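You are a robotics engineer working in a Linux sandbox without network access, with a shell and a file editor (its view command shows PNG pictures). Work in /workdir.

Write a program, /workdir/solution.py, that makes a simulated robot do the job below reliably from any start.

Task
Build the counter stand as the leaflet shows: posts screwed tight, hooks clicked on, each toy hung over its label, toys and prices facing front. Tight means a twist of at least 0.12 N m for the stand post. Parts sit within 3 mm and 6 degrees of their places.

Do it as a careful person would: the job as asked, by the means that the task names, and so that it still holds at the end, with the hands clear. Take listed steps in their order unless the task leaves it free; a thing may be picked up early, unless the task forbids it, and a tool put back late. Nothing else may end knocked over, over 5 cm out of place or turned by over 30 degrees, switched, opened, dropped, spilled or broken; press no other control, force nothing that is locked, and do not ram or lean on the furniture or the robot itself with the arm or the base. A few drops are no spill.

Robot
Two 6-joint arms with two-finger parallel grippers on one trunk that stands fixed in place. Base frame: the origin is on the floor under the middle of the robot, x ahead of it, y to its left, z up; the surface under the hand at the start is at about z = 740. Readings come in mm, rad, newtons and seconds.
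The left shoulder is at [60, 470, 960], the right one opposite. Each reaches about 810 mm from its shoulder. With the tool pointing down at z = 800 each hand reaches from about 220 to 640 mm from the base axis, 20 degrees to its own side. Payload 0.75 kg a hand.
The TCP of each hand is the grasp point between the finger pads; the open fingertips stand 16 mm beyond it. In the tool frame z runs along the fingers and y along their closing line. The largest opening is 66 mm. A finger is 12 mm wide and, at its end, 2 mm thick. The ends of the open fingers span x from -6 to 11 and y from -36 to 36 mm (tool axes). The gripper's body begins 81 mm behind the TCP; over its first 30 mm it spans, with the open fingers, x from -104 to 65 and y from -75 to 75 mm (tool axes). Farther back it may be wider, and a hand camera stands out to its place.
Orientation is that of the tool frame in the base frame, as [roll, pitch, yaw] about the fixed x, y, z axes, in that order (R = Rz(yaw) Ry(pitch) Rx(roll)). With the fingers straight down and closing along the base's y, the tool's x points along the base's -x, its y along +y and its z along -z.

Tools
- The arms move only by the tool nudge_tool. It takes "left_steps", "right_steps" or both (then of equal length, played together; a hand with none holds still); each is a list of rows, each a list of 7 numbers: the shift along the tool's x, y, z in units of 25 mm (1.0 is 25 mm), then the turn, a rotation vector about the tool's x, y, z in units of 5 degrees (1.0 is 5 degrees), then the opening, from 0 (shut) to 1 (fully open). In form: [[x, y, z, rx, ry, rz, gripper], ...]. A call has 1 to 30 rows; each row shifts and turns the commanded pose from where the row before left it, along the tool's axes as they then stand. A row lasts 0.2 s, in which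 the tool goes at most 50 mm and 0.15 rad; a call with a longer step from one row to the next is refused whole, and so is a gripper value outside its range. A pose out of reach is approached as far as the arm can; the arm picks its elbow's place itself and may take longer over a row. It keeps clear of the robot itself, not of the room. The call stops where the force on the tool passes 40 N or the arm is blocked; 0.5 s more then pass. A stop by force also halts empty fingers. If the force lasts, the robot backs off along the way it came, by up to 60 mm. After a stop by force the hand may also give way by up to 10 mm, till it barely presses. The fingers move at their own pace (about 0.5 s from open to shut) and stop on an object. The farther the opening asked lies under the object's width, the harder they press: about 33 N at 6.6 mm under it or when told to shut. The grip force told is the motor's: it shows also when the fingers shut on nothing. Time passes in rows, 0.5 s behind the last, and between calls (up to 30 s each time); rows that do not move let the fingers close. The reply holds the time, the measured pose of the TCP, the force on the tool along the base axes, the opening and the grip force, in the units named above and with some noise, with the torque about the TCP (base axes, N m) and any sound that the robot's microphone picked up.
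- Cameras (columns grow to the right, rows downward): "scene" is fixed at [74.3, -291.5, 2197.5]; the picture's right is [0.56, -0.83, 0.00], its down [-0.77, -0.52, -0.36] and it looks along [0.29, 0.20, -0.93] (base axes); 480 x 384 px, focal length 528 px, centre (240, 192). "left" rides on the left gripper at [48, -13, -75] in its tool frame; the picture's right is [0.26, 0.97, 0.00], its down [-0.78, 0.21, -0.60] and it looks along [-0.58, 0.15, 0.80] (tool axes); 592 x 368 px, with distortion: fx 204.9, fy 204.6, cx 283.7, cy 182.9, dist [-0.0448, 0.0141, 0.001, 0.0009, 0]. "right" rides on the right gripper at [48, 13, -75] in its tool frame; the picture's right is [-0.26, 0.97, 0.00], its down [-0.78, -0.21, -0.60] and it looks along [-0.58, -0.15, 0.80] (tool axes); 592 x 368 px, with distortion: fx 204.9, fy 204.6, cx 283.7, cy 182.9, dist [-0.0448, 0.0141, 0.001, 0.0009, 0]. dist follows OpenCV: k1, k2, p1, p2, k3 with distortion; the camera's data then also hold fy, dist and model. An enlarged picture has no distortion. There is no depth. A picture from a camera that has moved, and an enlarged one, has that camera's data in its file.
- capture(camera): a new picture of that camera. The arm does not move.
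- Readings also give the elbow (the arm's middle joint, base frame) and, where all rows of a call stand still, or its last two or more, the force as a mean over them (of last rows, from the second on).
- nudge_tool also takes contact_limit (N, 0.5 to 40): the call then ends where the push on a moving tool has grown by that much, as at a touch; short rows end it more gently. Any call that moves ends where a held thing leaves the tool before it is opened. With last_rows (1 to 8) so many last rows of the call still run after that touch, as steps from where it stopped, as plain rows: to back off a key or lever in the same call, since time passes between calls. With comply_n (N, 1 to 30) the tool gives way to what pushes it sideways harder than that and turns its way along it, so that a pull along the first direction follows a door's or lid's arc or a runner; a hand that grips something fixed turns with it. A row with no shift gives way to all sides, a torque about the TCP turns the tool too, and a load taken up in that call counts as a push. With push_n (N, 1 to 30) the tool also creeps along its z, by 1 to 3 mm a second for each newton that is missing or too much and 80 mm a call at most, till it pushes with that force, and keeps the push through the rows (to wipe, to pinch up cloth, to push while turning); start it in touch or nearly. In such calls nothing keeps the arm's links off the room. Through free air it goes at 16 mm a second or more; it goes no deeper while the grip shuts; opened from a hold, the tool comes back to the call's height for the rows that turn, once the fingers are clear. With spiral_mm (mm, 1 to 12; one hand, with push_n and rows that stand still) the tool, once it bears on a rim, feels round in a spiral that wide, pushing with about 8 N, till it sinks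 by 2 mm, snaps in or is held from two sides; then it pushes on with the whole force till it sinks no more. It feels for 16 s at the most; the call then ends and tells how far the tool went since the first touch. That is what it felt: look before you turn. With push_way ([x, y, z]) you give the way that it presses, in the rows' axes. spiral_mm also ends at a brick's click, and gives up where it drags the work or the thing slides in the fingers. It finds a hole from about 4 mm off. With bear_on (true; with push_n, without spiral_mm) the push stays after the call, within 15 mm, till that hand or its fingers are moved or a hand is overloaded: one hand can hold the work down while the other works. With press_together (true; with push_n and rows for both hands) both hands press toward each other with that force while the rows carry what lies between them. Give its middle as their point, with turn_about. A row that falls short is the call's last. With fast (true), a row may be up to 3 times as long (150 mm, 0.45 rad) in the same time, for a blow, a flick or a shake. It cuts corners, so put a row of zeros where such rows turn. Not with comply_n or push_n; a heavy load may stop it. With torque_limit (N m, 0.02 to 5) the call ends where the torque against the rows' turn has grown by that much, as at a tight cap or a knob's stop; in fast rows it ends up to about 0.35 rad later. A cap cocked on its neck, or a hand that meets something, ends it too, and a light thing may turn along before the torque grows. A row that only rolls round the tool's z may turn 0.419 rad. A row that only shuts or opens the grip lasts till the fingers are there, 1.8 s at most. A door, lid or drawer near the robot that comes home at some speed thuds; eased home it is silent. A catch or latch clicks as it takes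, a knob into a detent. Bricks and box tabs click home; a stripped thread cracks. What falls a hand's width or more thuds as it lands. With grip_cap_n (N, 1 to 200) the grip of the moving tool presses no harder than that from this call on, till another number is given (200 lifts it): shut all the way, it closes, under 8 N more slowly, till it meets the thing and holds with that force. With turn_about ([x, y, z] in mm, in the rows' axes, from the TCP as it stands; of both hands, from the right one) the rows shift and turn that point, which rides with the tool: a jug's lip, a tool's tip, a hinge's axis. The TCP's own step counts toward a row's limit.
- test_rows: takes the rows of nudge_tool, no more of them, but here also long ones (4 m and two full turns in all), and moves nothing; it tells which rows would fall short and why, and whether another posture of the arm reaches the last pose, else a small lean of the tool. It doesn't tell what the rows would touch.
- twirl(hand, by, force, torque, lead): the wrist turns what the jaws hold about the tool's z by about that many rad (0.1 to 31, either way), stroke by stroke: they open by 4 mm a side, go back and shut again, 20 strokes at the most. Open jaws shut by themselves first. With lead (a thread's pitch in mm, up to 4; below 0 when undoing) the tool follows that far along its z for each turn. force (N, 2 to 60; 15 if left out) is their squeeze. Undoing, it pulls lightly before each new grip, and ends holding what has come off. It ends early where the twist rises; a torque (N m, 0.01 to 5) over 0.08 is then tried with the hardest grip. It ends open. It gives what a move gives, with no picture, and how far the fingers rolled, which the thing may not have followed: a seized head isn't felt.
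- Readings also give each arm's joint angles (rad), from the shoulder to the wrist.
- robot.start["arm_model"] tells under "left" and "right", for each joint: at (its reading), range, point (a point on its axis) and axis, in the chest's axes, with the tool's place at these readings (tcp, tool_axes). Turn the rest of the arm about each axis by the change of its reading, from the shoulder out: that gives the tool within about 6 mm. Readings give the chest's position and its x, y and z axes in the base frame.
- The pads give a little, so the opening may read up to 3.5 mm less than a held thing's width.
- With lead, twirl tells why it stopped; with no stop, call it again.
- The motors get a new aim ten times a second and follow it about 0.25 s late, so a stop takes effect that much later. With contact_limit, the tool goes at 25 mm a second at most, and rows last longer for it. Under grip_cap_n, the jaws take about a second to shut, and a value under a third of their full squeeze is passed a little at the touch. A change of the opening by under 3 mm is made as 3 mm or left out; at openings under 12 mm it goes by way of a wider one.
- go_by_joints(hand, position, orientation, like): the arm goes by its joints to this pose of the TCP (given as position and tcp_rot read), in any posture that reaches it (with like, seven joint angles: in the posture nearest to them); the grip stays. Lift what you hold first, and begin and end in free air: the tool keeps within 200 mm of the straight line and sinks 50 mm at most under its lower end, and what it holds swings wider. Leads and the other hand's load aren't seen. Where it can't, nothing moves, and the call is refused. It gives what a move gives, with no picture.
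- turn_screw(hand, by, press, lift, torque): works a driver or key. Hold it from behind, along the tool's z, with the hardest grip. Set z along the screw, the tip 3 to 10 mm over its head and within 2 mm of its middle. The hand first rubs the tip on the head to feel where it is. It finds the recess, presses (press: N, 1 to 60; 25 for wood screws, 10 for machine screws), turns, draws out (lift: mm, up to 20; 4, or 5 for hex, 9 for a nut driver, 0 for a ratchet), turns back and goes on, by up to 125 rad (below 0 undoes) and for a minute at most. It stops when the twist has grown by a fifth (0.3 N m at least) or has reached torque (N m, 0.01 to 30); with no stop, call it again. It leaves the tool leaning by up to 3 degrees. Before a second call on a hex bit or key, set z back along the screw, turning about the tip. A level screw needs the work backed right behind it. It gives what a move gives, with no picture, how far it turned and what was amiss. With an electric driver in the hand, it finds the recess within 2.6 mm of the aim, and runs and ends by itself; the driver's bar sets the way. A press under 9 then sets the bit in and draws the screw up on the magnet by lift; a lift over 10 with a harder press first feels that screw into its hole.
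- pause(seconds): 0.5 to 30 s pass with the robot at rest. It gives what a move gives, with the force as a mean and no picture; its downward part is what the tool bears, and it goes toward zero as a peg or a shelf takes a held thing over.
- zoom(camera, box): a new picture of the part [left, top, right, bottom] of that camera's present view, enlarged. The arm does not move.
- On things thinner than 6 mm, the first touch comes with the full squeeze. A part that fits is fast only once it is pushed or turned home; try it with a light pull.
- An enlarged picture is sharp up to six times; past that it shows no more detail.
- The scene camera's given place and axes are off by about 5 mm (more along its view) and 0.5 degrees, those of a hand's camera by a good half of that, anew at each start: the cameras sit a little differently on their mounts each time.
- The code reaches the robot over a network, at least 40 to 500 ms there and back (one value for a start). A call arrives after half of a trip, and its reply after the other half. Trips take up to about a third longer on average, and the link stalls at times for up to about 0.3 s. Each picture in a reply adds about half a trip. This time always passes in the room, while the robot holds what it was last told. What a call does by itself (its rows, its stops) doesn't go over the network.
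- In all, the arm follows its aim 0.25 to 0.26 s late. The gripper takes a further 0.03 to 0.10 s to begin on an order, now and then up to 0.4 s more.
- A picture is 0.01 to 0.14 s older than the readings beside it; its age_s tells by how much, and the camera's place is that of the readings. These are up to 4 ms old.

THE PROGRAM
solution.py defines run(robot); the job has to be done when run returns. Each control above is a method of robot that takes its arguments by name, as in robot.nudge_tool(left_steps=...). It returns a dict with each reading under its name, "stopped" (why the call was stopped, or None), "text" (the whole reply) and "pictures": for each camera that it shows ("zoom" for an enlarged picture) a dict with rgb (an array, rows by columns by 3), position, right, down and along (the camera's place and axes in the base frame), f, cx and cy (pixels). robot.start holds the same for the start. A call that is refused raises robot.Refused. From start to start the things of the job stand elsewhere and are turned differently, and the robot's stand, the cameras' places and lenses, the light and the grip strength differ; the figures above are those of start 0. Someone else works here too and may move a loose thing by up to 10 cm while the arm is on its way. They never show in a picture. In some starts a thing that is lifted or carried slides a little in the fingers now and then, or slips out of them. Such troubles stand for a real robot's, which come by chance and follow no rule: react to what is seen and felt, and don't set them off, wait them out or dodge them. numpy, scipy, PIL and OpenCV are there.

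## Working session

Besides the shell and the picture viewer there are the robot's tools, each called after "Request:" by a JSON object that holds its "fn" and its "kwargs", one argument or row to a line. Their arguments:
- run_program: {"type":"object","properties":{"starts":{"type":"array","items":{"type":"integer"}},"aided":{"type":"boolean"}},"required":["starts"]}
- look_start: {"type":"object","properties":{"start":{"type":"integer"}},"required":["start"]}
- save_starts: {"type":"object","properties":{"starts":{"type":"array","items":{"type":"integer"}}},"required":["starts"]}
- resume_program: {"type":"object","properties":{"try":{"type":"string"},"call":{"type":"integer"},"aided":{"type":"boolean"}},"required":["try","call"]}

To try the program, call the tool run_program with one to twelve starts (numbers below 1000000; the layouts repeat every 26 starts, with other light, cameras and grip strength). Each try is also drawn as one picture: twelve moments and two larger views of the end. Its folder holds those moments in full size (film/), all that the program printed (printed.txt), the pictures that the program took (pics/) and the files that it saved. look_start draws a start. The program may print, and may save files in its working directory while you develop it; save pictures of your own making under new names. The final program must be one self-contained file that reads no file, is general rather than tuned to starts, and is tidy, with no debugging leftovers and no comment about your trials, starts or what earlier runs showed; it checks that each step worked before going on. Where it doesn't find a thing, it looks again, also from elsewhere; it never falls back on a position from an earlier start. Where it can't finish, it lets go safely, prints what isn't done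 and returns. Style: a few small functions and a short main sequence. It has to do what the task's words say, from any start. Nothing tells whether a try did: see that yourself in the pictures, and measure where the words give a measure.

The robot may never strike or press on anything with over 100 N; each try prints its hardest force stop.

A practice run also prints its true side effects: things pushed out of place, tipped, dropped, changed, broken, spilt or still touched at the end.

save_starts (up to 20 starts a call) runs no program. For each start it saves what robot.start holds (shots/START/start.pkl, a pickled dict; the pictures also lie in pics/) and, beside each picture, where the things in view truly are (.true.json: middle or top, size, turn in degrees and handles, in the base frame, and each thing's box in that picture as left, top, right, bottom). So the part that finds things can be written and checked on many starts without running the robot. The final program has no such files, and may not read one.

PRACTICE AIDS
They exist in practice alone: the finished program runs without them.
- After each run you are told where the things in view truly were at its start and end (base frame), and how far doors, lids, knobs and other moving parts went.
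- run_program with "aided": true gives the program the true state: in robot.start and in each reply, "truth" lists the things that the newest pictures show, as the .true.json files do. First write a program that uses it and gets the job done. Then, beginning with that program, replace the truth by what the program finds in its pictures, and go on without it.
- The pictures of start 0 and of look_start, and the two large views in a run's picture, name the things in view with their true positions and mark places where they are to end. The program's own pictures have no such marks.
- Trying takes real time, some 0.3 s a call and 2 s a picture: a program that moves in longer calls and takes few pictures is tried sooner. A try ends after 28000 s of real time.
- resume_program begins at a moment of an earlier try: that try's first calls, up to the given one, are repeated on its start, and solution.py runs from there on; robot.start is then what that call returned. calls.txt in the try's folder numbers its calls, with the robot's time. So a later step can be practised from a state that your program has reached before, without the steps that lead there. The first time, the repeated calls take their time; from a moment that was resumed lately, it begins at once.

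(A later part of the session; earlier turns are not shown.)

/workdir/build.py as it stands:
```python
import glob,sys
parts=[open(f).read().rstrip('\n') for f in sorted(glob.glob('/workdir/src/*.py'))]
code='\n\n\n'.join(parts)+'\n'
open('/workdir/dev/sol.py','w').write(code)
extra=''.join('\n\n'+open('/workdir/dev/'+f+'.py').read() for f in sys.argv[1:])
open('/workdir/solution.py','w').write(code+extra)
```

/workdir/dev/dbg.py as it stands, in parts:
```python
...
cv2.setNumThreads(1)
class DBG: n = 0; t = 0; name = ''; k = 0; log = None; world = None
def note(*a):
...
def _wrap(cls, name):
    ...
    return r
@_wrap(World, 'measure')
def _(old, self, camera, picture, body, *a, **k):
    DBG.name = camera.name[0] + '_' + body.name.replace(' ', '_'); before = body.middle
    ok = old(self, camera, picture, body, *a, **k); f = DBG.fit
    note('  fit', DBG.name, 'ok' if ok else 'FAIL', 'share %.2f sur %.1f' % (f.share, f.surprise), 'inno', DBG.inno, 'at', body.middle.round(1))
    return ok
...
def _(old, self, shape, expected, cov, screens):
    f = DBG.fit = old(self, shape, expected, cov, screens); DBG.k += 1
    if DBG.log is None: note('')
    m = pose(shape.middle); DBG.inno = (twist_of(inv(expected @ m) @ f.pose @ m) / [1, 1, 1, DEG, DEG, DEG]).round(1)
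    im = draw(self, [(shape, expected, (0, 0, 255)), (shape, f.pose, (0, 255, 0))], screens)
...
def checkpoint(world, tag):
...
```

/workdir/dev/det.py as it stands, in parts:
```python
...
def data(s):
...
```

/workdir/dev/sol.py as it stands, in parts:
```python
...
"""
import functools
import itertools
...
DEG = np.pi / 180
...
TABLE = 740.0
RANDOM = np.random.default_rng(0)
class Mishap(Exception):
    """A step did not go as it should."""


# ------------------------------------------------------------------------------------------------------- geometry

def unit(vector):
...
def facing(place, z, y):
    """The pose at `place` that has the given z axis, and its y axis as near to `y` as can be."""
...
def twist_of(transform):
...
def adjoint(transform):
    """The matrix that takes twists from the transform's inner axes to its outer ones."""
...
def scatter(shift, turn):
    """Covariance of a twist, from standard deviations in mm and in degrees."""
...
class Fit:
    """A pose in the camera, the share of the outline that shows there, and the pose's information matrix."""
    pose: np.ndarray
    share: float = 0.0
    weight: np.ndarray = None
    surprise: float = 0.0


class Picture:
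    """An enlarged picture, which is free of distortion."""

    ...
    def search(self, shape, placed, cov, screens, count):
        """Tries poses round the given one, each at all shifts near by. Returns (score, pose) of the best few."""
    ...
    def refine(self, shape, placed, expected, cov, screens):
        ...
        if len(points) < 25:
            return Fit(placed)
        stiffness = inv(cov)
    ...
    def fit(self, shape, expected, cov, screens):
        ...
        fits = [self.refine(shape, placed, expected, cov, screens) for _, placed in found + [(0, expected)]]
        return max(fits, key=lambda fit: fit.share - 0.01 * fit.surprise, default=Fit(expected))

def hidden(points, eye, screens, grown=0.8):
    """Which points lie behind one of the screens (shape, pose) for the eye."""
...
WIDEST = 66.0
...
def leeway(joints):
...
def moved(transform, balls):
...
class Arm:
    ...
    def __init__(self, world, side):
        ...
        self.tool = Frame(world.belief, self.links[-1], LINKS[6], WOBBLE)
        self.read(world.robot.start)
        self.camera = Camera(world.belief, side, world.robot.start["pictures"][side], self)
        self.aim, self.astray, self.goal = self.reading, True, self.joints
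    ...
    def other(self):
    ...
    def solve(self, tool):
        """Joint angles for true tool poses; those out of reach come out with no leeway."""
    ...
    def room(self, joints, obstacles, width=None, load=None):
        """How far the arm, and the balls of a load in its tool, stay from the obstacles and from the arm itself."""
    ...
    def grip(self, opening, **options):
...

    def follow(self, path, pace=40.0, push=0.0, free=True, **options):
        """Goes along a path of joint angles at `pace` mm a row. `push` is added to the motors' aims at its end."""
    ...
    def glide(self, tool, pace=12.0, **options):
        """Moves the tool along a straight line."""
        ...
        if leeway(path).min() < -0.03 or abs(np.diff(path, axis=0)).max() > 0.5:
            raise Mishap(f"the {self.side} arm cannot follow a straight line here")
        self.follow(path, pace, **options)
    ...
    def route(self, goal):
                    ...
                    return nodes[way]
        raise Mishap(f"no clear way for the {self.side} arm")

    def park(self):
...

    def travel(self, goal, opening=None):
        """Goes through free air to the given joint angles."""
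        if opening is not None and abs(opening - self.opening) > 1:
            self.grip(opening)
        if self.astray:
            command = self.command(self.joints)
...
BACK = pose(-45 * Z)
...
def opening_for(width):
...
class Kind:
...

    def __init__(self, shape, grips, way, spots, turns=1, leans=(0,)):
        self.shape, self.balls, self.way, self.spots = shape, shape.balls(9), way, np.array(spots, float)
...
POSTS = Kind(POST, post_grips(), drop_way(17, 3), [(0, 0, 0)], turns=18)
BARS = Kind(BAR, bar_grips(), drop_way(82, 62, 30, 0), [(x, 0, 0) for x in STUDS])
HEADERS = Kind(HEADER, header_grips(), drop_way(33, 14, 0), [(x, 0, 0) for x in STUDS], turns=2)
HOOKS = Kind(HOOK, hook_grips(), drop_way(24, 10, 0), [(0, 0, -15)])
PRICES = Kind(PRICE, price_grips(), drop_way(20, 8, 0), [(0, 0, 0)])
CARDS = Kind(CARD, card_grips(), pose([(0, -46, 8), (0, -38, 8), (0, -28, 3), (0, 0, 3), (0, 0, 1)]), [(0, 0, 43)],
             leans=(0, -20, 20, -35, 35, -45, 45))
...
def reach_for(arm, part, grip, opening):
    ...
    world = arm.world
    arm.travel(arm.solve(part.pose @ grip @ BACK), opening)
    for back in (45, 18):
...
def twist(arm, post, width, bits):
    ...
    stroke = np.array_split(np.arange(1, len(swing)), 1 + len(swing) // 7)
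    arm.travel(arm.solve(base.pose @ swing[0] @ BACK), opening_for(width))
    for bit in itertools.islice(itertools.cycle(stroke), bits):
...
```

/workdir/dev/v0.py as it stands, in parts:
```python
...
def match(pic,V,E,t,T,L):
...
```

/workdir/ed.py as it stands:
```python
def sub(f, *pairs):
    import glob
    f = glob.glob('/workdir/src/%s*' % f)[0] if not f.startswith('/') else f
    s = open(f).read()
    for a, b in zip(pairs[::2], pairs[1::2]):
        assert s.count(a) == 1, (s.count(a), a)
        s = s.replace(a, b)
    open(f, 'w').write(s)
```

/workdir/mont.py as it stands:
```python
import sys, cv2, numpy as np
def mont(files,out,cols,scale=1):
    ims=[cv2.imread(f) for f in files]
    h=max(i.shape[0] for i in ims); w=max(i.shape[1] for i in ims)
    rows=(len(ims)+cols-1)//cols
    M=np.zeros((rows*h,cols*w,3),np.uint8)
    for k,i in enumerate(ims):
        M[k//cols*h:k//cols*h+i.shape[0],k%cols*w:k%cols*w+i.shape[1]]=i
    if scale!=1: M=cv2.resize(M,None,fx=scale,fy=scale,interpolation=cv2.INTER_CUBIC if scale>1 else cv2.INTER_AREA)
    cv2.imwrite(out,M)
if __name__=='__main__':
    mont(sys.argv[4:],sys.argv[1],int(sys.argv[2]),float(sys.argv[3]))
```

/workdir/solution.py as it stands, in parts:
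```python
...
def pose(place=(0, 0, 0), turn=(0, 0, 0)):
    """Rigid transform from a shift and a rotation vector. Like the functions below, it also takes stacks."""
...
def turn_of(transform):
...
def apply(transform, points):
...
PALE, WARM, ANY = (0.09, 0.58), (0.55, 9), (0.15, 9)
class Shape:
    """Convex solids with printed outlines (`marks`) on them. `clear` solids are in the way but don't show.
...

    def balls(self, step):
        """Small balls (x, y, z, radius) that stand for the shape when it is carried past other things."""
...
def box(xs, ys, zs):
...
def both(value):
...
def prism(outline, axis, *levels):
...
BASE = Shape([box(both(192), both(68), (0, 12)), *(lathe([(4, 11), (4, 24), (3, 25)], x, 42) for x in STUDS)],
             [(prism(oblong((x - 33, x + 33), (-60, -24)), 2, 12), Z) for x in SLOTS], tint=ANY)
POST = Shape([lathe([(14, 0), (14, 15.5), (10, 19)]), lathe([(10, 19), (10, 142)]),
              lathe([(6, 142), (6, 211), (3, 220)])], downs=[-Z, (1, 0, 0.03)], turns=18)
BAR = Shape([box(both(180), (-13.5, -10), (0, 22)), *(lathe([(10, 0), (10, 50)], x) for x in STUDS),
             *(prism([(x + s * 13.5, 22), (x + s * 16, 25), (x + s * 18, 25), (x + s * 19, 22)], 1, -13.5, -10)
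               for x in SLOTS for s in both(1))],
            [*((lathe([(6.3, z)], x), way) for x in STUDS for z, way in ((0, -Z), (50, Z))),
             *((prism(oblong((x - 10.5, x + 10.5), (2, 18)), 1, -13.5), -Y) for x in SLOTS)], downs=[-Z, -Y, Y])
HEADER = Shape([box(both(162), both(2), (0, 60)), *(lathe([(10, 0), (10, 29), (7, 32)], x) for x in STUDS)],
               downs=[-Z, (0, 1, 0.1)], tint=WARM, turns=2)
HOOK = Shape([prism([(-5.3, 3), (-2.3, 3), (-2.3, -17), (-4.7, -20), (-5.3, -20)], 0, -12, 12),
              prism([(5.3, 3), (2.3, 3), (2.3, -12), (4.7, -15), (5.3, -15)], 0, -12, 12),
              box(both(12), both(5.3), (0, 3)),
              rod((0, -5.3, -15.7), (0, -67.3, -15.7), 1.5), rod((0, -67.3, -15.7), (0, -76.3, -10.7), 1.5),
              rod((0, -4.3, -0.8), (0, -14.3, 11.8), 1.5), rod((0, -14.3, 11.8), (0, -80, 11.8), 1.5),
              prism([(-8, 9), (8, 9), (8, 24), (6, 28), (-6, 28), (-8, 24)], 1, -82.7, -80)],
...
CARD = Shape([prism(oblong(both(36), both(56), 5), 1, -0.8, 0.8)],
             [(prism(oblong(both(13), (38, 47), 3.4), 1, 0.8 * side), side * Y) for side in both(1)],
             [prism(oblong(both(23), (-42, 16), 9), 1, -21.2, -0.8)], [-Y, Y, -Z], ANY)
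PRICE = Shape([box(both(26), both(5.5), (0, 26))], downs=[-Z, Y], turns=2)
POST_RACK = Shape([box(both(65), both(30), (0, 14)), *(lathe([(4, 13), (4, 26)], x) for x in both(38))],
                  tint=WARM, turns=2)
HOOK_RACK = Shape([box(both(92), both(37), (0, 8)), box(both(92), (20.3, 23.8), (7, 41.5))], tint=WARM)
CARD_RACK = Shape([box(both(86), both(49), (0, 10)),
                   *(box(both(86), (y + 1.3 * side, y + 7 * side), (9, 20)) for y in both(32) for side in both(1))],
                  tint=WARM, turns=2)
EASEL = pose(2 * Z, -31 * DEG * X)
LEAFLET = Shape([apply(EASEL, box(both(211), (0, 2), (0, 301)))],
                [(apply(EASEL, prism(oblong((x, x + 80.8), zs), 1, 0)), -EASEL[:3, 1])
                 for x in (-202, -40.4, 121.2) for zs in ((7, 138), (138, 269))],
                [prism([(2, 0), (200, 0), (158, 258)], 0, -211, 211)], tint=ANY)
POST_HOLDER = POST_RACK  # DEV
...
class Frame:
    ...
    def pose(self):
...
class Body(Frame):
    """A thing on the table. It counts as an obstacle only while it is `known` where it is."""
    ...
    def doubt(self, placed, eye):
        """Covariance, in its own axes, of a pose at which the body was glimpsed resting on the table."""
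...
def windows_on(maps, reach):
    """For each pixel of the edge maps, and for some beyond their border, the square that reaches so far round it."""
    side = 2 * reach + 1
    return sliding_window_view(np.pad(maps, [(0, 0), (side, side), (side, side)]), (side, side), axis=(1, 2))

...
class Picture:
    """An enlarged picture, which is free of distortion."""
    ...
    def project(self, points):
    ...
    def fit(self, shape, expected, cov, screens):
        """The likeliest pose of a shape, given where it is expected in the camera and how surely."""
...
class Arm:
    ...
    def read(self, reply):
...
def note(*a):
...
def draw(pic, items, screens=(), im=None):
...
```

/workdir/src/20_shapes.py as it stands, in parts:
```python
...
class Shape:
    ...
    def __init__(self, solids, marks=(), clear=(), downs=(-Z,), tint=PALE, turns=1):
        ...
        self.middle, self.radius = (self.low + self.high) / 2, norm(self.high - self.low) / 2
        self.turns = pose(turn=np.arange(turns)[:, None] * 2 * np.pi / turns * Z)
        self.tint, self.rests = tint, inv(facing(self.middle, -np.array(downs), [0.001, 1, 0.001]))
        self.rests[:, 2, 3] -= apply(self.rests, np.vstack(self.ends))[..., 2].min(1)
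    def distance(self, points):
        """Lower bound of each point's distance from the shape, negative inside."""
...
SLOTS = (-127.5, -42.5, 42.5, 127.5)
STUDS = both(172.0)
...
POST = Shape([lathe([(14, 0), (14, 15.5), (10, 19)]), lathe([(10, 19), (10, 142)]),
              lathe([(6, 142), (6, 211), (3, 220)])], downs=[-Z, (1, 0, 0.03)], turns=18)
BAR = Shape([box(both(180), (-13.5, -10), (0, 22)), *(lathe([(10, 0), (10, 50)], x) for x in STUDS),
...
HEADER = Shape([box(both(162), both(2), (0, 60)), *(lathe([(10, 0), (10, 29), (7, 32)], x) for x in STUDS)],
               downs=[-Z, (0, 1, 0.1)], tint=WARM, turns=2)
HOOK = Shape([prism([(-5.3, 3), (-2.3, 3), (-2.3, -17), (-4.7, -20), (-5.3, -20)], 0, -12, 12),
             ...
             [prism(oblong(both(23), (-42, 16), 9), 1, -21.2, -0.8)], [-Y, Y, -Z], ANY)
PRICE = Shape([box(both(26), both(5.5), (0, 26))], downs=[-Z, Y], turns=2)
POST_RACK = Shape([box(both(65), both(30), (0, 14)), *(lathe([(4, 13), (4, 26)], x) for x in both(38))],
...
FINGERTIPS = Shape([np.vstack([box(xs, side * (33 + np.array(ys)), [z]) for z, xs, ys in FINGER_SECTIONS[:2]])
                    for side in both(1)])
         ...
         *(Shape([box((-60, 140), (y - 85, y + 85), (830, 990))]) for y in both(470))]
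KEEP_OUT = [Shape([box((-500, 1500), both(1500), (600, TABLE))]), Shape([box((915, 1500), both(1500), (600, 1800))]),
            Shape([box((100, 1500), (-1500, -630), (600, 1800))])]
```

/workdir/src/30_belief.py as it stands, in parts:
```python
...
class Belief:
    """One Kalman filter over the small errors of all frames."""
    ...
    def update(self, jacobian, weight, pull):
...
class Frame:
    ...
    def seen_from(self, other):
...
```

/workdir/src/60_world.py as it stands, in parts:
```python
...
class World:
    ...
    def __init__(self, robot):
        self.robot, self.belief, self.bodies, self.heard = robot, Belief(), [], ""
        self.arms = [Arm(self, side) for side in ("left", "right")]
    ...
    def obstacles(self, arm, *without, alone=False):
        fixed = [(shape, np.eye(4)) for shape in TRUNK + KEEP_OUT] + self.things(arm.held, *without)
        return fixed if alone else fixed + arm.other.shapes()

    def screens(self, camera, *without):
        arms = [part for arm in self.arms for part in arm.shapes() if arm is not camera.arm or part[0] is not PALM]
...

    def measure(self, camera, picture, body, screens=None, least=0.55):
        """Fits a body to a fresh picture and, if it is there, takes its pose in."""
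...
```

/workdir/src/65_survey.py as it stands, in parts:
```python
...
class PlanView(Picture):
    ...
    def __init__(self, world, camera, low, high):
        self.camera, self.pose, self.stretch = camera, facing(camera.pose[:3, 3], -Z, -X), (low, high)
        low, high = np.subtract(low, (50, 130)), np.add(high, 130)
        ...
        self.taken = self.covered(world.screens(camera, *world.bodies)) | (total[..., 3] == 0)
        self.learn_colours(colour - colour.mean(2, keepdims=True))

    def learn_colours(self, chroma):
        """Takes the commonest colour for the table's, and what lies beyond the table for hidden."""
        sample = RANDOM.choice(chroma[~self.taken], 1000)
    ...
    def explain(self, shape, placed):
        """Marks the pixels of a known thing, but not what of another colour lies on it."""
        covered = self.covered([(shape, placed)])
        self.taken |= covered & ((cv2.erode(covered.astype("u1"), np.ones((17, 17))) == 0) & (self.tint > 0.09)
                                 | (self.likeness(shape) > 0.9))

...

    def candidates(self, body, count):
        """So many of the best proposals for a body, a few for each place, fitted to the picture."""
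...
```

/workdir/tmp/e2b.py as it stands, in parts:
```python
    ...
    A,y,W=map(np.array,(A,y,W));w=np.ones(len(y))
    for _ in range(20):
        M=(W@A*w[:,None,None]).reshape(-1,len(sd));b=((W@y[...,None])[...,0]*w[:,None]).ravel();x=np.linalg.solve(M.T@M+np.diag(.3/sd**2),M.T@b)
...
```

View /workdir/tmp/a.png

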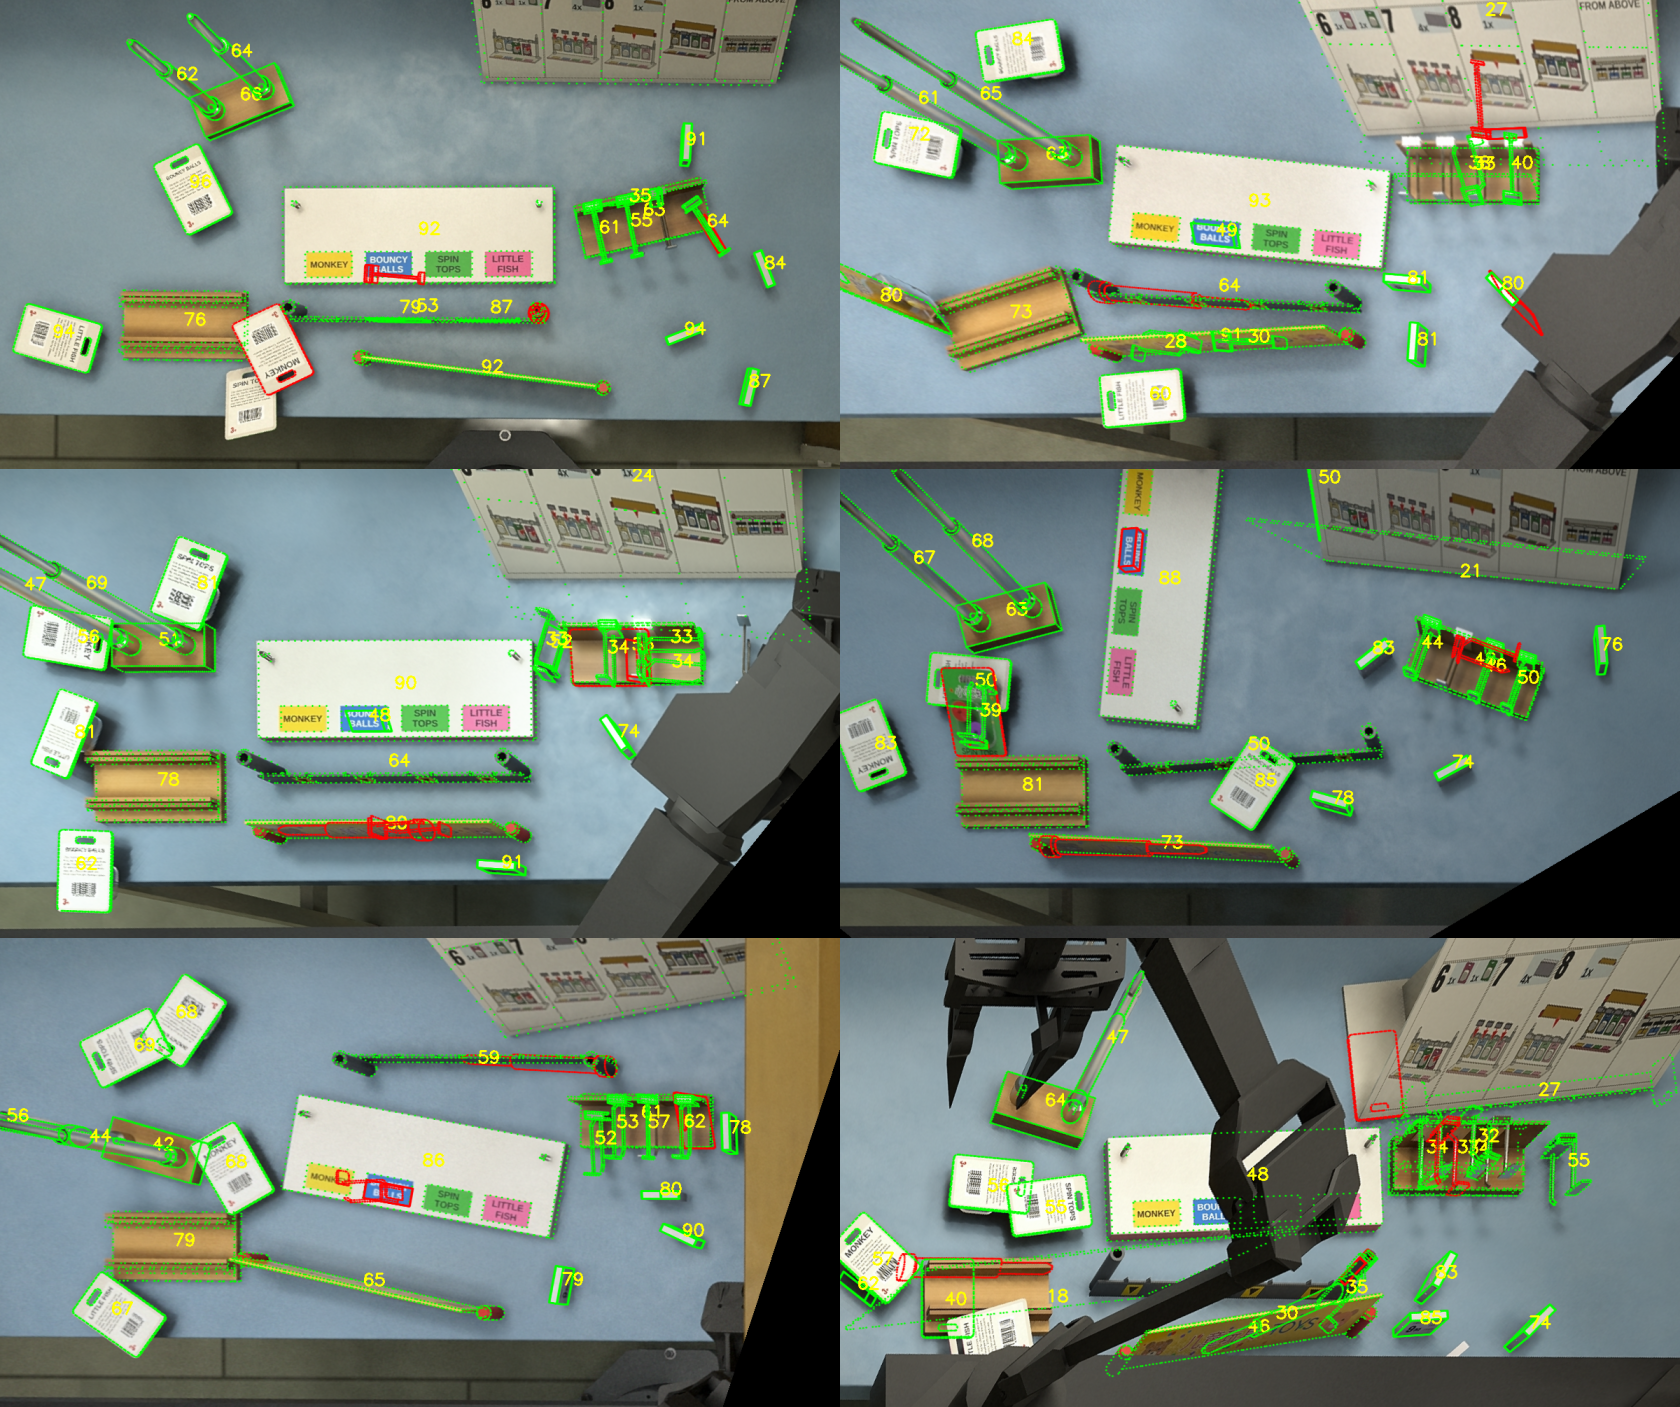

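```bash
cd /workdir && python - <<'E'
from ed import sub
s=open('src/65_survey.py').read()
a=s.index("    def candidates(")
s=s[:a]+'''    def candidates(self, body, least):
        """Yields, for one place after another, the poses in which a body like this one may lie there."""
        shape, eye, left = body.shape, self.pose[:3, 3], self.proposals(body.shape)
        for _ in range(14):
            if not left or left[0][0] < least:
                return
            places = self.project(apply(np.array([placed for _, placed in left]), shape.middle))
            near, best, poses = norm(places - places[0], axis=1) < shape.radius / 2.5, left[0][0], []
            for score, placed in itertools.compress(left, near):
                if score > 0.8 * best and len(poses) < 6 and all(shape.mismatch(placed, other) > 0.4 for other in poses):
                    poses.append(placed)
            left = list(itertools.compress(left, ~near))
            for _ in range(2):
                poses = [self.fit(shape, placed, body.doubt(self.pose @ placed, eye), []).pose for placed in poses]
            windows = windows_on(self.evidence(shape, 1), 1)
            scores = [self.rate(windows, 1, shape, placed)[0] for placed in poses]
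            note('CAND', body.name, round(best, 2), np.round(scores, 2), apply(self.pose @ poses[0], shape.middle).round())  # DEV
            if max(scores) > least:
                yield [self.pose @ poses[k] for k in np.argsort(scores)[::-1]]
'''
open('src/65_survey.py','w').write(s)
sub('65','''        """Marks the pixels of a known thing, but not what of another colour lies on it."""
        covered = self.covered([(shape, placed)])
        self.taken |= covered & ((cv2.erode(covered.astype("u1"), np.ones((17, 17))) == 0) & (self.tint > 0.09)
                                 | (self.likeness(shape) > 0.9))''','''        """Marks the pixels of a known thing, but not pale things that lie on a rack."""
        covered = self.covered([(shape, placed)])
        inner = cv2.erode(covered.astype("u1"), np.ones((17, 17))) * (shape in RACKS)
        self.taken |= covered & (self.tint > np.where(inner, WARM[0], PALE[0]))''')
sub('40','(side, side), (side, side)]), (side','(side, side), (side, side)], "edge"), (side')
sub('20','''LEAFLET = Shape([apply(EASEL, box(both(211), (0, 2), (0, 301)))],''','''LEAFLET = Shape([prism([(0, 2), (200, 2), (155, 260)], 0, -211, 211)],''','''(138, 269))],
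                [prism([(2, 0), (200, 0), (158, 258)], 0, -211, 211)], tint=ANY)''','''(138, 269))], tint=ANY)''','EASEL = ','RACKS = POST_RACK, HOOK_RACK, CARD_RACK\nEASEL = ',
'''    def balls(self''','''    def mismatch(self, one, other):
        """The angle between two poses, leaving out turns that make no difference."""
        return norm(turn_of(inv(one @ self.turns) @ other), axis=1).min()

    def balls(self''')
E
python build.py dbg x
cat > tmp/t.py <<'E'
import sys; sys.path.insert(0,'/workdir/dev'); from det import *
import solution; Picture.fit=Picture.fit.__closure__[1].cell_contents
for s in map(int,sys.argv[1:]):
    p,w=data(s); im=p.rgb[...,::-1].copy(); out=[]; solution.note=lambda *a: out.append('%d'%(a[3].max()*100)); t=time.time()
    L=[['base',BASE,1],['leaf',LEAFLET,1],['sign',HEADER,1],['bar',BAR,1],['crack',CARD_RACK,1],['hrack',HOOK_RACK,1],['prack',POST_RACK,1],['post',POST,2],['card',CARD,4],['price',PRICE,4],['hook',HOOK,4]]
    for least in (.55,.36):
      out.append('\n    ')
      for e in L:
        name,sh,n=e
        if not n: continue
        b=Body(w.belief,name,sh); out.append(name); b.propped=0 if name in('base','leaf') or 'rack' in name else 9
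        for P in p.candidates(b,least if name not in('base','leaf') else .3):
            draw(p,[(sh,inv(p.pose)@P[0],(0,255,0) if least>.5 else (255,0,255))],im=im)
            cv2.putText(im,out[-1],tuple(p.project(apply(inv(p.pose)@P[0],sh.middle)).astype(int)),0,.8,(0,255,255),2); out[-1]+='!'; p.explain(sh,P[0]); e[2]-=1
            if not e[2]: break
    print(s,'%.0fs'%(time.time()-t),*out[1:],flush=True); o=len(im)-930
    cv2.imwrite('/workdir/tmp/det/%02d.png'%s,im[o+250:o+920,140:1340])
E
python tmp/t.py 26 27 29 30 32 33 & python tmp/t.py 35 36 37 12 22 25; wait; python mont.py tmp/a.png 3 .5 tmp/det/{26,27,29,30,32,33,35,36,37,12,22,25}.png
```

```text
26 38s base 95! leaf 54! sign 72! bar 64! crack 53 hrack 77! prack 72! post 57! 56! card 96! 94! 73! 67! price 87! 79! 70! 65! hook 70! 54 
     crack 60! hook 53! 48! 48!
35 41s base 91! leaf 66! sign 92! bar 74! crack 76! hrack 63! prack 66! post 62! 64! card 96! 94! 74! 28 price 91! 78! 79! 73! hook 64! 59! 
     card 53! hook 56! 56!
36 36s base 96! leaf 59! sign 91! bar 78! crack 55! hrack 67! prack 70! post 60! 60! card 89! 90! 88! 79! price 88! 73! 80! 77! hook 56! 56! 
     hook 57! 41!
27 48s base 83! leaf 44! sign 92! bar 70! crack 43 hrack 56! prack 62! post 59! 59! card 78! 48 59! 46 price 79! 38 57! 55! hook 
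     crack 43! card 76! 69! price 60! hook 50! 46! 33 24 46! 18 20 43!
37 44s base 87! leaf 49! sign 67! bar 71! crack 77! hrack 60! prack 73! post 57! 54 card 95! 88! 89! 75! price 88! 86! 70! 68! hook 47 
     post 53! hook 50! 34 40! 26 33 42! 18 34 43!
29 37s base 97! leaf 76! sign 79! bar 71! crack 84! hrack 72! prack 69! post 56! 55! card 83! 83! 77! 79! price 86! 87! 84! 75! hook 72! 
     hook 46! 47! 24 22 19
12 36s base 96! leaf 53! sign 86! bar 74! crack 69! hrack 69! prack 47 post 61! 56! card 87! 86! 82! 77! price 84! 83! 83! 71! hook 57! 60! 56! 
     prack 47! hook 57!
30 43s base 87! leaf 56! sign 85! bar 60! crack 89! hrack 63! prack 72! post 59! 60! card 94! 96! 92! 87! price 90! 86! 57! hook 51 49 
     price 86! hook 50! 48! 51! 23 21 33 27 21 21 21 21 20 22
32 35s base 91! leaf 67! sign 71! bar 68! crack 77! hrack 80! prack 76! post 61! 65! card 97! 94! 90! 77! price 81! 74! 86! 77! hook 65! 52 
     hook 56! 45! 23 43!
22 50s base 88! leaf 46! sign 73! bar 52 crack 81! hrack 48 prack 63! post 66! 67! card 83! 86! price 70! 78! 70! 65! hook 56! 62! 
     bar 50! hrack 45! card 50! 49! hook 43! 42!
33 37s base 97! leaf 74! sign 70! bar 69! crack 86! hrack 65! prack 46 post 65! 56! card 96! 81! 67! 62! price 85! 85! 88! 88! hook 51 49 
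     prack 46! hook 47! 50! 55! 49!
25 59s base 24 48! leaf 40! sign bar crack 57! hrack 81! prack 64! post card 66! 53 51 55! 54 price 85! 83! 74! 50 47 54 39 hook 46 
     sign 46! bar 36 24 28 19 20 post 48! 24 card 54! 27 39! price 41! hook 48! 41! 24 18 18 28
```

View /workdir/tmp/a.png

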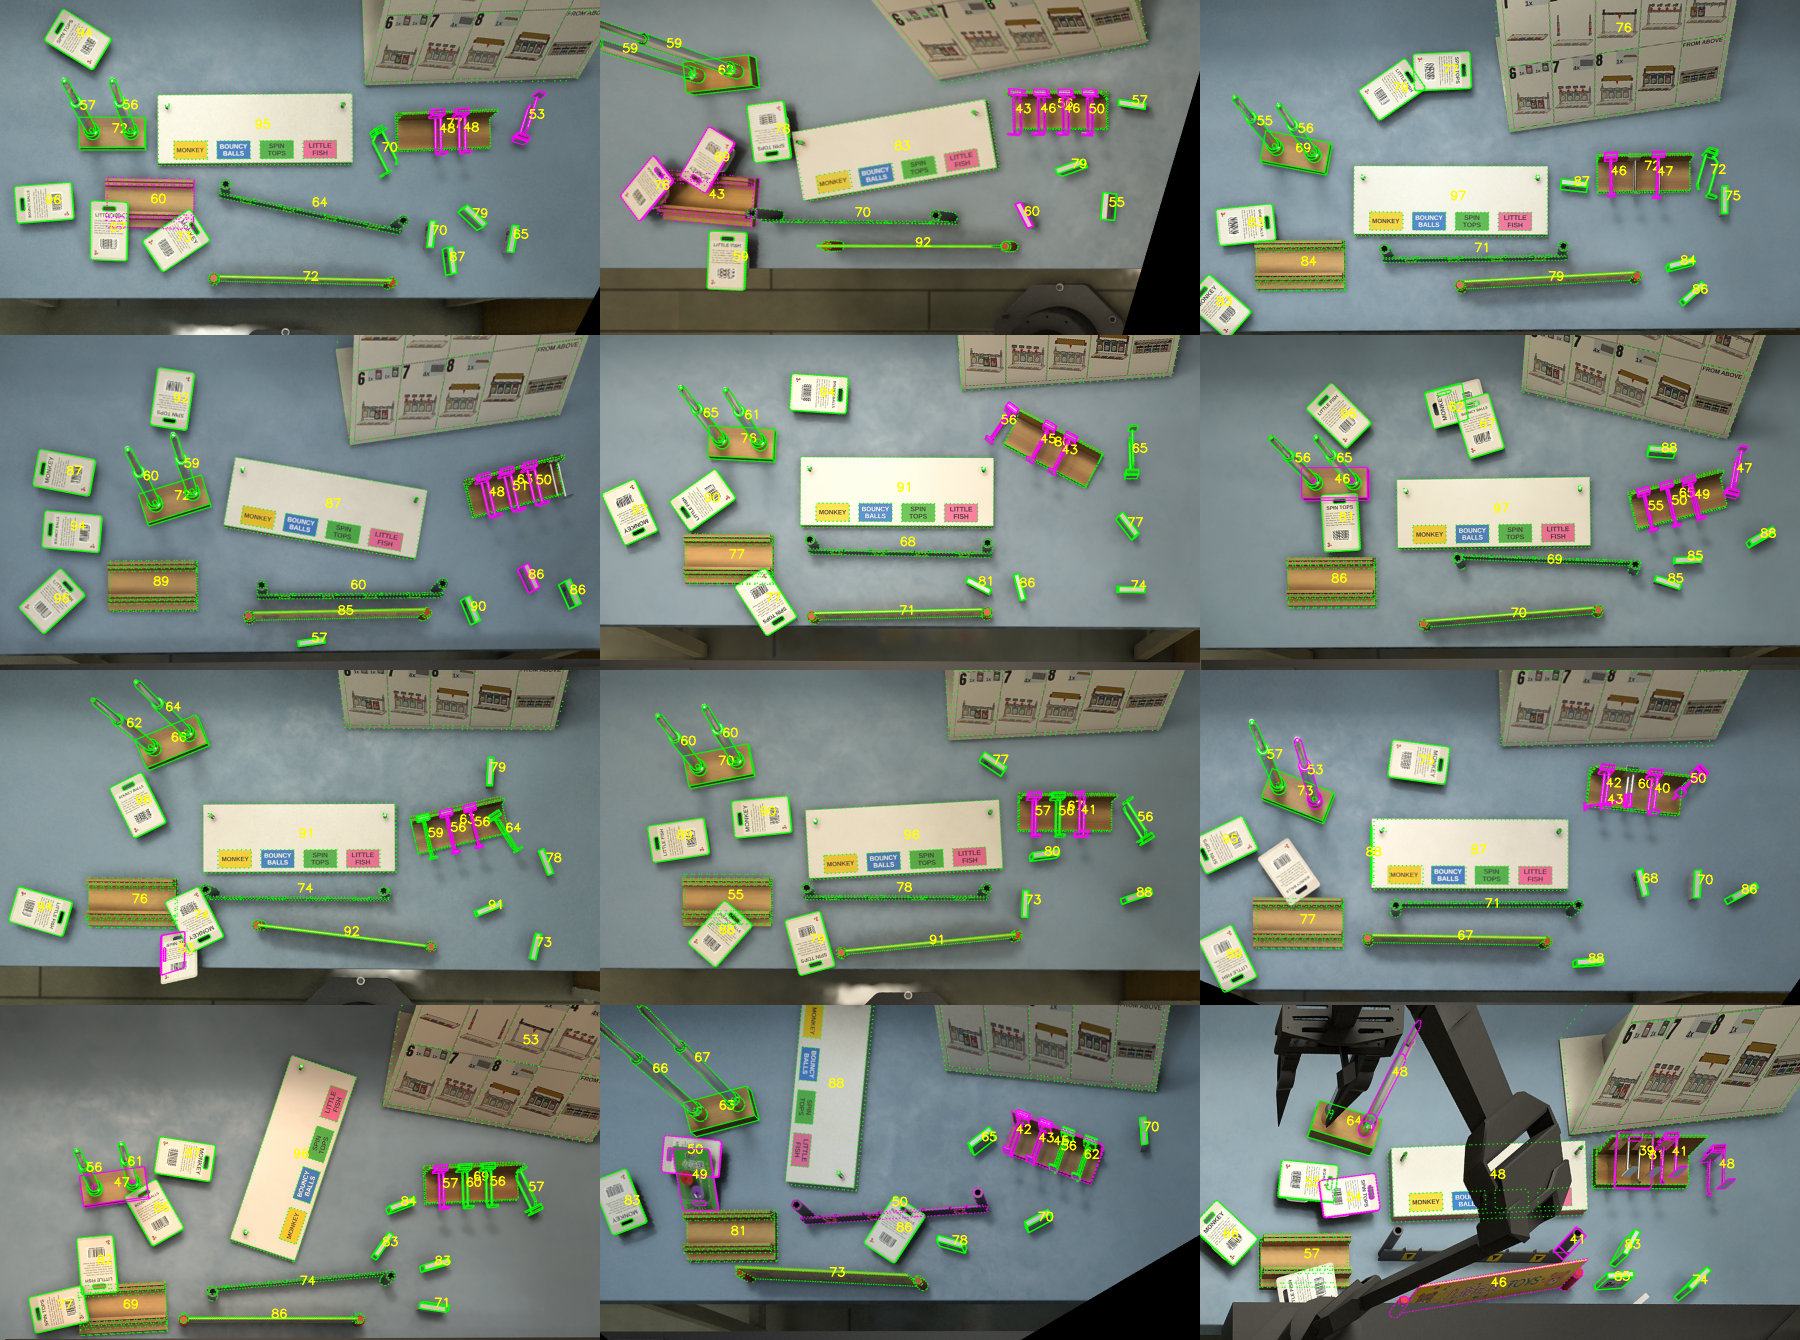

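```bash
cd /workdir && python - <<'E'
from ed import sub
s=open('src/60_world.py').read()
a=s.index("    def measure(")
s=s[:a]+'''    def match(self, camera, picture, body):
        """Fits a body to a fresh picture. Returns the fit, and what it tells in the filter's terms."""
        expected, cov, jacobian = body.seen_from(camera)
        about, back = adjoint(pose(body.shape.middle)), inv(camera.pose)
        cov = 1.5 * cov + about @ scatter(0.7, 0.25) @ about.T
        screens = [(KNUCKLES, body.pose)] if body.shape is FINGERTIPS else self.screens(camera, body)
        fit = picture.fit(body.shape, expected, cov, [(shape, back @ placed) for shape, placed in screens])
        return fit, (jacobian, fit.weight, (fit.weight + inv(cov)) @ twist_of(inv(expected) @ fit.pose))

    def measure(self, camera, picture, body, least=0.55):
        """Whether the body shows in the picture where it should. If so, its pose is taken in."""
        fit, news = self.match(camera, picture, body)
        shows = fit.share >= least and fit.surprise < 30
        if shows:
            self.belief.update(*news)
        return shows

    def look(self, camera, centre, radius, *bodies):
        picture = self.snap(camera, centre, radius)
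        return [self.measure(camera, picture, body) for body in bodies]

    def free_arm(self, place):
        """The empty arm that is nearest to a place."""
        return min(self.arms, key=lambda arm: (arm.held is not None, norm(arm.shoulder[:3, 3] - place)))

    def lookouts(self, arm, spots, wanted, distance):
        """Yields joint angles at which an arm's camera sees the spots, from about that direction and distance."""
        centre, count = spots.mean(0), 2000
        ways = unit(unit(wanted) + RANDOM.normal(0, 1, (count, 3)) * RANDOM.random((count, 1)))
        distances = distance * np.exp(RANDOM.normal(0.15, 0.35, count))
        eyes, aside = centre + ways * distances[:, None], RANDOM.normal(-0.3 * X, (0.08, 0.2, 0), (count, 3))
        cameras = facing(eyes, -ways, RANDOM.normal(0, 1, (count, 3))) @ pose(turn=aside)
        joints = arm.solve(cameras @ inv(arm.camera.local))
        costs = 3 * norm(ways - unit(wanted), axis=1) + 2 * abs(np.log(distances / distance))
        order = np.argsort(costs + 0.4 * norm(joints - arm.joints, axis=1))
        order, obstacles = order[leeway(joints[order]) > 0.05], self.obstacles(arm)
        screens = [part for part in obstacles if part[0].distance(apply(inv(part[1]), spots)).min() > 7]
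        for some in map(np.array, itertools.batched(order, 20)):
            for k in some[arm.room(joints[some], obstacles, WIDEST) > 28]:
                if hidden(spots, eyes[k], screens).mean() < 0.25:
                    yield joints[k]

    def view(self, arm, spots, wanted, distance):
        for joints in itertools.islice(self.lookouts(arm, np.atleast_2d(spots), wanted, distance), 3):
            with contextlib.suppress(NoWay):
                arm.travel(joints)
                return arm.open_to(WIDEST)
        raise NoWay(f"the {arm.side} camera finds no place to look from")
'''
open('src/60_world.py','w').write(s)
sub('00','import functools','import contextlib\nimport functools','''should."""''','''should."""


class NoWay(Mishap):
    """A move cannot be planned, so nothing has moved."""''')
sub('40','''    share: float = 0.0
    weight: np.ndarray = None
    surprise: float = 0.0''','''    share: float
    weight: np.ndarray
    surprise: float

    @property
    def merit(self):
        return self.share - 0.01 * self.surprise''','return Fit(placed)','return Fit(placed, 0, 0 * cov, 0)','''        return max(fits, key=lambda fit: fit.share - 0.01 * fit.surprise, default=Fit(expected))''','''        return max(fits, key=lambda fit: fit.merit)''')
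sub('50','raise Mishap(f"the {self.side} arm cannot','raise NoWay(f"the {self.side} arm cannot','raise Mishap(f"no clear','raise NoWay(f"no clear','''    def travel(self, goal, opening=None):
        """Goes through free air to the given joint angles."""
        if opening is not None and abs(opening - self.opening) > 1:
            self.grip(opening)
''','''    def travel(self, goal):
        """Goes through free air to the given joint angles."""
''','''    def follow(self''','''    def open_to(self, opening):
        if abs(opening - self.opening) > 1:
            self.grip(opening)

    def follow(self''')
sub('80','    arm.travel(arm.solve(part.pose @ grip @ BACK), opening)','    arm.open_to(opening)\n    arm.travel(arm.solve(part.pose @ grip @ BACK))','    arm.travel(arm.solve(base.pose @ swing[0] @ BACK), opening_for(width))','    arm.open_to(opening_for(width))\n    arm.travel(arm.solve(base.pose @ swing[0] @ BACK))')
sub('20','PALM = ','KNUCKLES = Shape([box((-33, 25), (36 * side, 56 * side), (-80, -28)) for side in both(1)])\nPALM = ','RACKS = POST_RACK, HOOK_RACK, CARD_RACK\n','''RACKS = POST_RACK, HOOK_RACK, CARD_RACK
STOWED = {(POST_RACK, POST): pose(box(both(38), [0], [14])),
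          (HOOK_RACK, HOOK): pose(box((-69, -23, 23, 69), [22], [41.5]), 3 * DEG * X)}
''','KEEP_OUT = ','UNEXPLORED = Shape([], clear=[box((180, 1000), both(900), (600, TABLE))])\nKEEP_OUT = ')
sub('65','''    def candidates(self, body, least):
        """Yields, for one place after another, the poses in which a body like this one may lie there."""
        shape, eye, left = body.shape, self.pose[:3, 3], self.proposals(body.shape)
''','''    def candidates(self, body, things, least):
        """Yields, for one place after another, the poses in which a body like this one may lie there."""
        shape, eye, back = body.shape, self.pose[:3, 3], inv(self.pose)
        left = [(1, back @ placed @ slot) for rack, placed in things for slot in STOWED.get((rack, shape), ())]
        left += self.proposals(shape)
        screens = [(CARD, back @ pose(6 * Z) @ placed) for thing, placed in things if thing is CARD]
''','eye), []).pose','eye), screens).pose','''            left = list(itertools.compress(left, ~near))
''','''            left = left[1:] if best == 1 else list(itertools.compress(left, ~near))
''','for _ in range(14):','for _ in range(20):','self.camera, self.pose, self.stretch = camera, facing','self.pose, self.stretch = facing',
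'''keepdims=True))
''','''keepdims=True))
        for thing in world.things():
            self.explain(*thing)
''')
open('src/65_survey.py','a').write('''

def confirm(world, body, poses, eye):
    """Looks closely, from two sides, whether a body lies in one of these poses."""
    centre, radius = apply(poses[0], body.shape.middle), body.shape.radius
    arm = world.free_arm(centre)
    arm.other.park()

    def merit(placed):
        body.put(None, placed, body.doubt(placed, eye))
        return world.match(arm.camera, picture, body)[0].merit

    for side in both(1):
        world.view(arm, centre, unit((arm.shoulder[:3, 3] - centre) * [1, 1, 0]) + 1.1 * side * Y + 2.2 * Z, 150 + radius)
        picture = world.snap(arm.camera, centre, radius + 30)
        if side < 0:
            placed = max(poses, key=merit) if len(poses) > 1 else poses[0]
            body.put(None, placed, body.doubt(placed, eye))
        if not world.measure(arm.camera, picture, body, 0.5):
            return False
    return True


def plan_views(world, near):
    """Yields views of the table: the scene camera's, and then those of the hands, beginning near a place."""
    for arm in world.arms:
        arm.park()
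    yield PlanView(world, world.scene, *WORKPLACE)
    for spot in sorted(tiles(*WORKPLACE, 330), key=lambda spot: norm(spot - near)):
        arm = world.free_arm(spot)
        arm.other.park()
        with contextlib.suppress(NoWay):
            world.view(arm, spot, (-0.3, 0, 1), 430)
            yield PlanView(world, arm.camera, spot[:2] - 190, spot[:2] + 190)


def spot_in(world, view, bodies, least):
    """Looks in a plan view for some bodies of the same shape."""
    for poses in view.candidates(bodies[0], world.things(), least):
        with contextlib.suppress(NoWay):
            bodies[0].known = confirm(world, bodies[0], poses, view.pose[:3, 3])
        note('CONFIRM', bodies[0].name, bodies[0].known, bodies[0].middle)  # DEV
        if bodies[0].known:
            view.explain(bodies[0].shape, bodies.pop(0).pose)
        if not bodies:
            return


def find(world, bodies):
    """Searches the table for the bodies. Till they are found, the hands keep higher than they may stand."""
    for body in bodies:
        body.known = False
    world.wanted = bodies
    try:
        for view in plan_views(world, bodies[0].middle):
            cv2.imwrite('plan%d.jpg' % DBG.n, view.rgb[..., ::-1])  # DEV
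            for least, shape in itertools.product((0.53, 0.34), dict.fromkeys(body.shape for body in bodies)):
                if missing := [body for body in bodies if body.shape is shape and not body.known]:
                    spot_in(world, view, missing, 0.34 if shape is LEAFLET else least)
            if all(body.known for body in bodies):
                return True
        return False
    finally:
        world.wanted = []


def calibrate(world, distance, ways):
    """Lets each hand look at the base from these directions, and at its own fingertips."""
    base = world.base
    for arm in world.arms:
        arm.other.park()
        for way in ways:
            with contextlib.suppress(NoWay):
                world.view(arm, apply(base.pose, box(both(100), both(40), [30])), np.multiply(way, [1, arm.sign, 1]), distance)
                world.look(arm.camera, base.middle, 70 + 0.4 * distance, base)
        world.measure(arm.camera, world.snap(arm.camera, arm.tool.pose[:3, 3], 45), arm.tips, 0.4)
    world.arms[1].park()
    world.look(world.scene, base.middle, 220, base)
''')
sub('60','''self.things(arm.held, *without)
''','''self.things(arm.held, *without)
        if heights := [body.shape.high[2] - body.shape.low[2] for body in self.wanted if not body.known]:
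            fixed.append((UNEXPLORED, pose(max(heights) * Z)))
''','self.bodies, self.heard = robot, Belief(), [], ""','self.bodies, self.wanted, self.heard = robot, Belief(), [], [], ""')
sub('50','''        self.read(world.robot.start)
''','''        self.tips = Body(world.belief, "fingertips", FINGERTIPS)
        self.tips.put(self.tool, np.eye(4), scatter(0.1, 0.2))
        self.read(world.robot.start)
''')
sub('70','spots, turns=1, leans','spots, leans','''        self.turns = pose(turn=np.arange(turns)[:, None] * 2 * np.pi / turns * Z)
        self.leans = np.array(leans) * DEG''','''        self.turns, self.leans = shape.turns, np.array(leans) * DEG''',', turns=18)',')',', turns=2)',')','''CARDS = Kind''','''PRICES.turns, PRICES.grips = PRICES.turns[:1], PRICES.grips[:1]
CARDS = Kind''')
E
cat > src/90_main.py <<'E'
# ------------------------------------------------------------------------------------------------------ the job

def lay_out(world):
    """Lists the things on the table, each part with its seat."""
    part = functools.partial(Part, world.belief)
    base = world.base = Body(world.belief, "base", BASE)
    posts = [part("post", POSTS, base, pose((x, 42, 12))) for x in STUDS]
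    bar, header = part("bar", BARS, base, pose((0, 42, 154))), part("header", HEADERS, base, pose((0, 42, 208)))
    hooks = [part("hook", HOOKS, bar, pose((x, -11.75, 22), 1.5 * DEG * X)) for x in SLOTS]
    cards = [part("card", CARDS, hook, pose((0, -38, -13), 6 * DEG * X) @ pose(-47 * Z)) for hook in hooks]
    prices = [part("price holder", PRICES, hook, pose((0, -81.35, 13.2))) for hook in hooks]
    others = [Body(world.belief, "leaflet", LEAFLET), *(Body(world.belief, "rack", rack) for rack in RACKS[::-1])]
    world.bodies = [base, others[0], header, bar, *others[1:], *posts, *cards, *prices, *hooks]
    return [*posts, bar, *hooks, *cards, *prices, header]


def explore(world):
    for arm in world.arms:
        arm.glide(pose(max(1100 - arm.tool.pose[2, 3], 20) * Z) @ arm.tool.pose, free=False)
    if not find(world, [world.base]):
        raise Mishap("the base is nowhere to be seen")
    calibrate(world, 430, [(-0.3, 0.4, 1), (-0.7, 0.1, 1), (-0.3, 0.8, 1)])
    find(world, world.bodies[1:])
    calibrate(world, 240, [(-1, 0.2, 1), (-0.6, 1, 0.6), (-1, -0.3, 0.5), (0, 0, 1), (-1, 0.5, 0.4), (0, 1, 1)])
E
cat > dev/e9.py <<'E'
def run(robot):
    w = World(robot); w.order = lay_out(w); explore(w); checkpoint(w, 'seen'); report(w)
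E
cat >> dev/x.py <<'E'
def report(w):
    import re; sys.path.insert(0, '/workdir'); from truthlib import things
    T = things(int(re.search(r'start(\d+)', os.getcwd())[1]) % 26)
    for b in w.bodies:
        t = min(T, key=lambda t: norm(t['centre'] - b.middle)); R = b.pose
        note('BODY', b.name, b.known, b.middle.round(), t['name'], (b.middle - t['centre']).round(), 'tilt', round(np.arccos(R[2, 2].clip(-1, 1)) / DEG), t['tilt'], 'yaw', round(np.arctan2(R[1, 0], R[0, 0]) / DEG), t['yaw'])
E
```

```text
(no output)
```

```bash
cd /workdir && python - <<'E'
from ed import sub
sub('70','PRICES.turns, PRICES.grips = PRICES.turns[:1], PRICES.grips[:1]\n','')
sub('20','downs=[-Z, Y], turns=2)','downs=[-Z, Y])')
sub('65','    world.wanted = bodies\n','    world.wanted.update(bodies)\n','world.wanted = []','world.wanted -= set(bodies)')
sub('60','[], [], ""','[], set(), ""')
sub('90','''    return [*posts''','''    world.wanted.update(world.bodies)
    return [*posts''')
sub('/workdir/dev/dbg.py','''@_wrap(World, 'measure')
def _(old, self, camera, picture, body, *a, **k):
    DBG.name = camera.name[0] + '_' + body.name.replace(' ', '_'); before = body.middle
''','''@_wrap(World, 'measure')
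def _(old, self, camera, picture, body, *a, **k):
    DBG.name = camera.name[0] + '_' + body.name.replace(' ', '_'); before = body.middle; DBG.on = True
''','f = DBG.fit\n','f = DBG.fit; DBG.on = False\n','''DBG.k += 1
''','''DBG.k += 1
    if not DBG.on: return f
''','class DBG: n = 0;','class DBG: on = False; n = 0;')
E
python build.py dbg x e9
```

```text
(no output)
```

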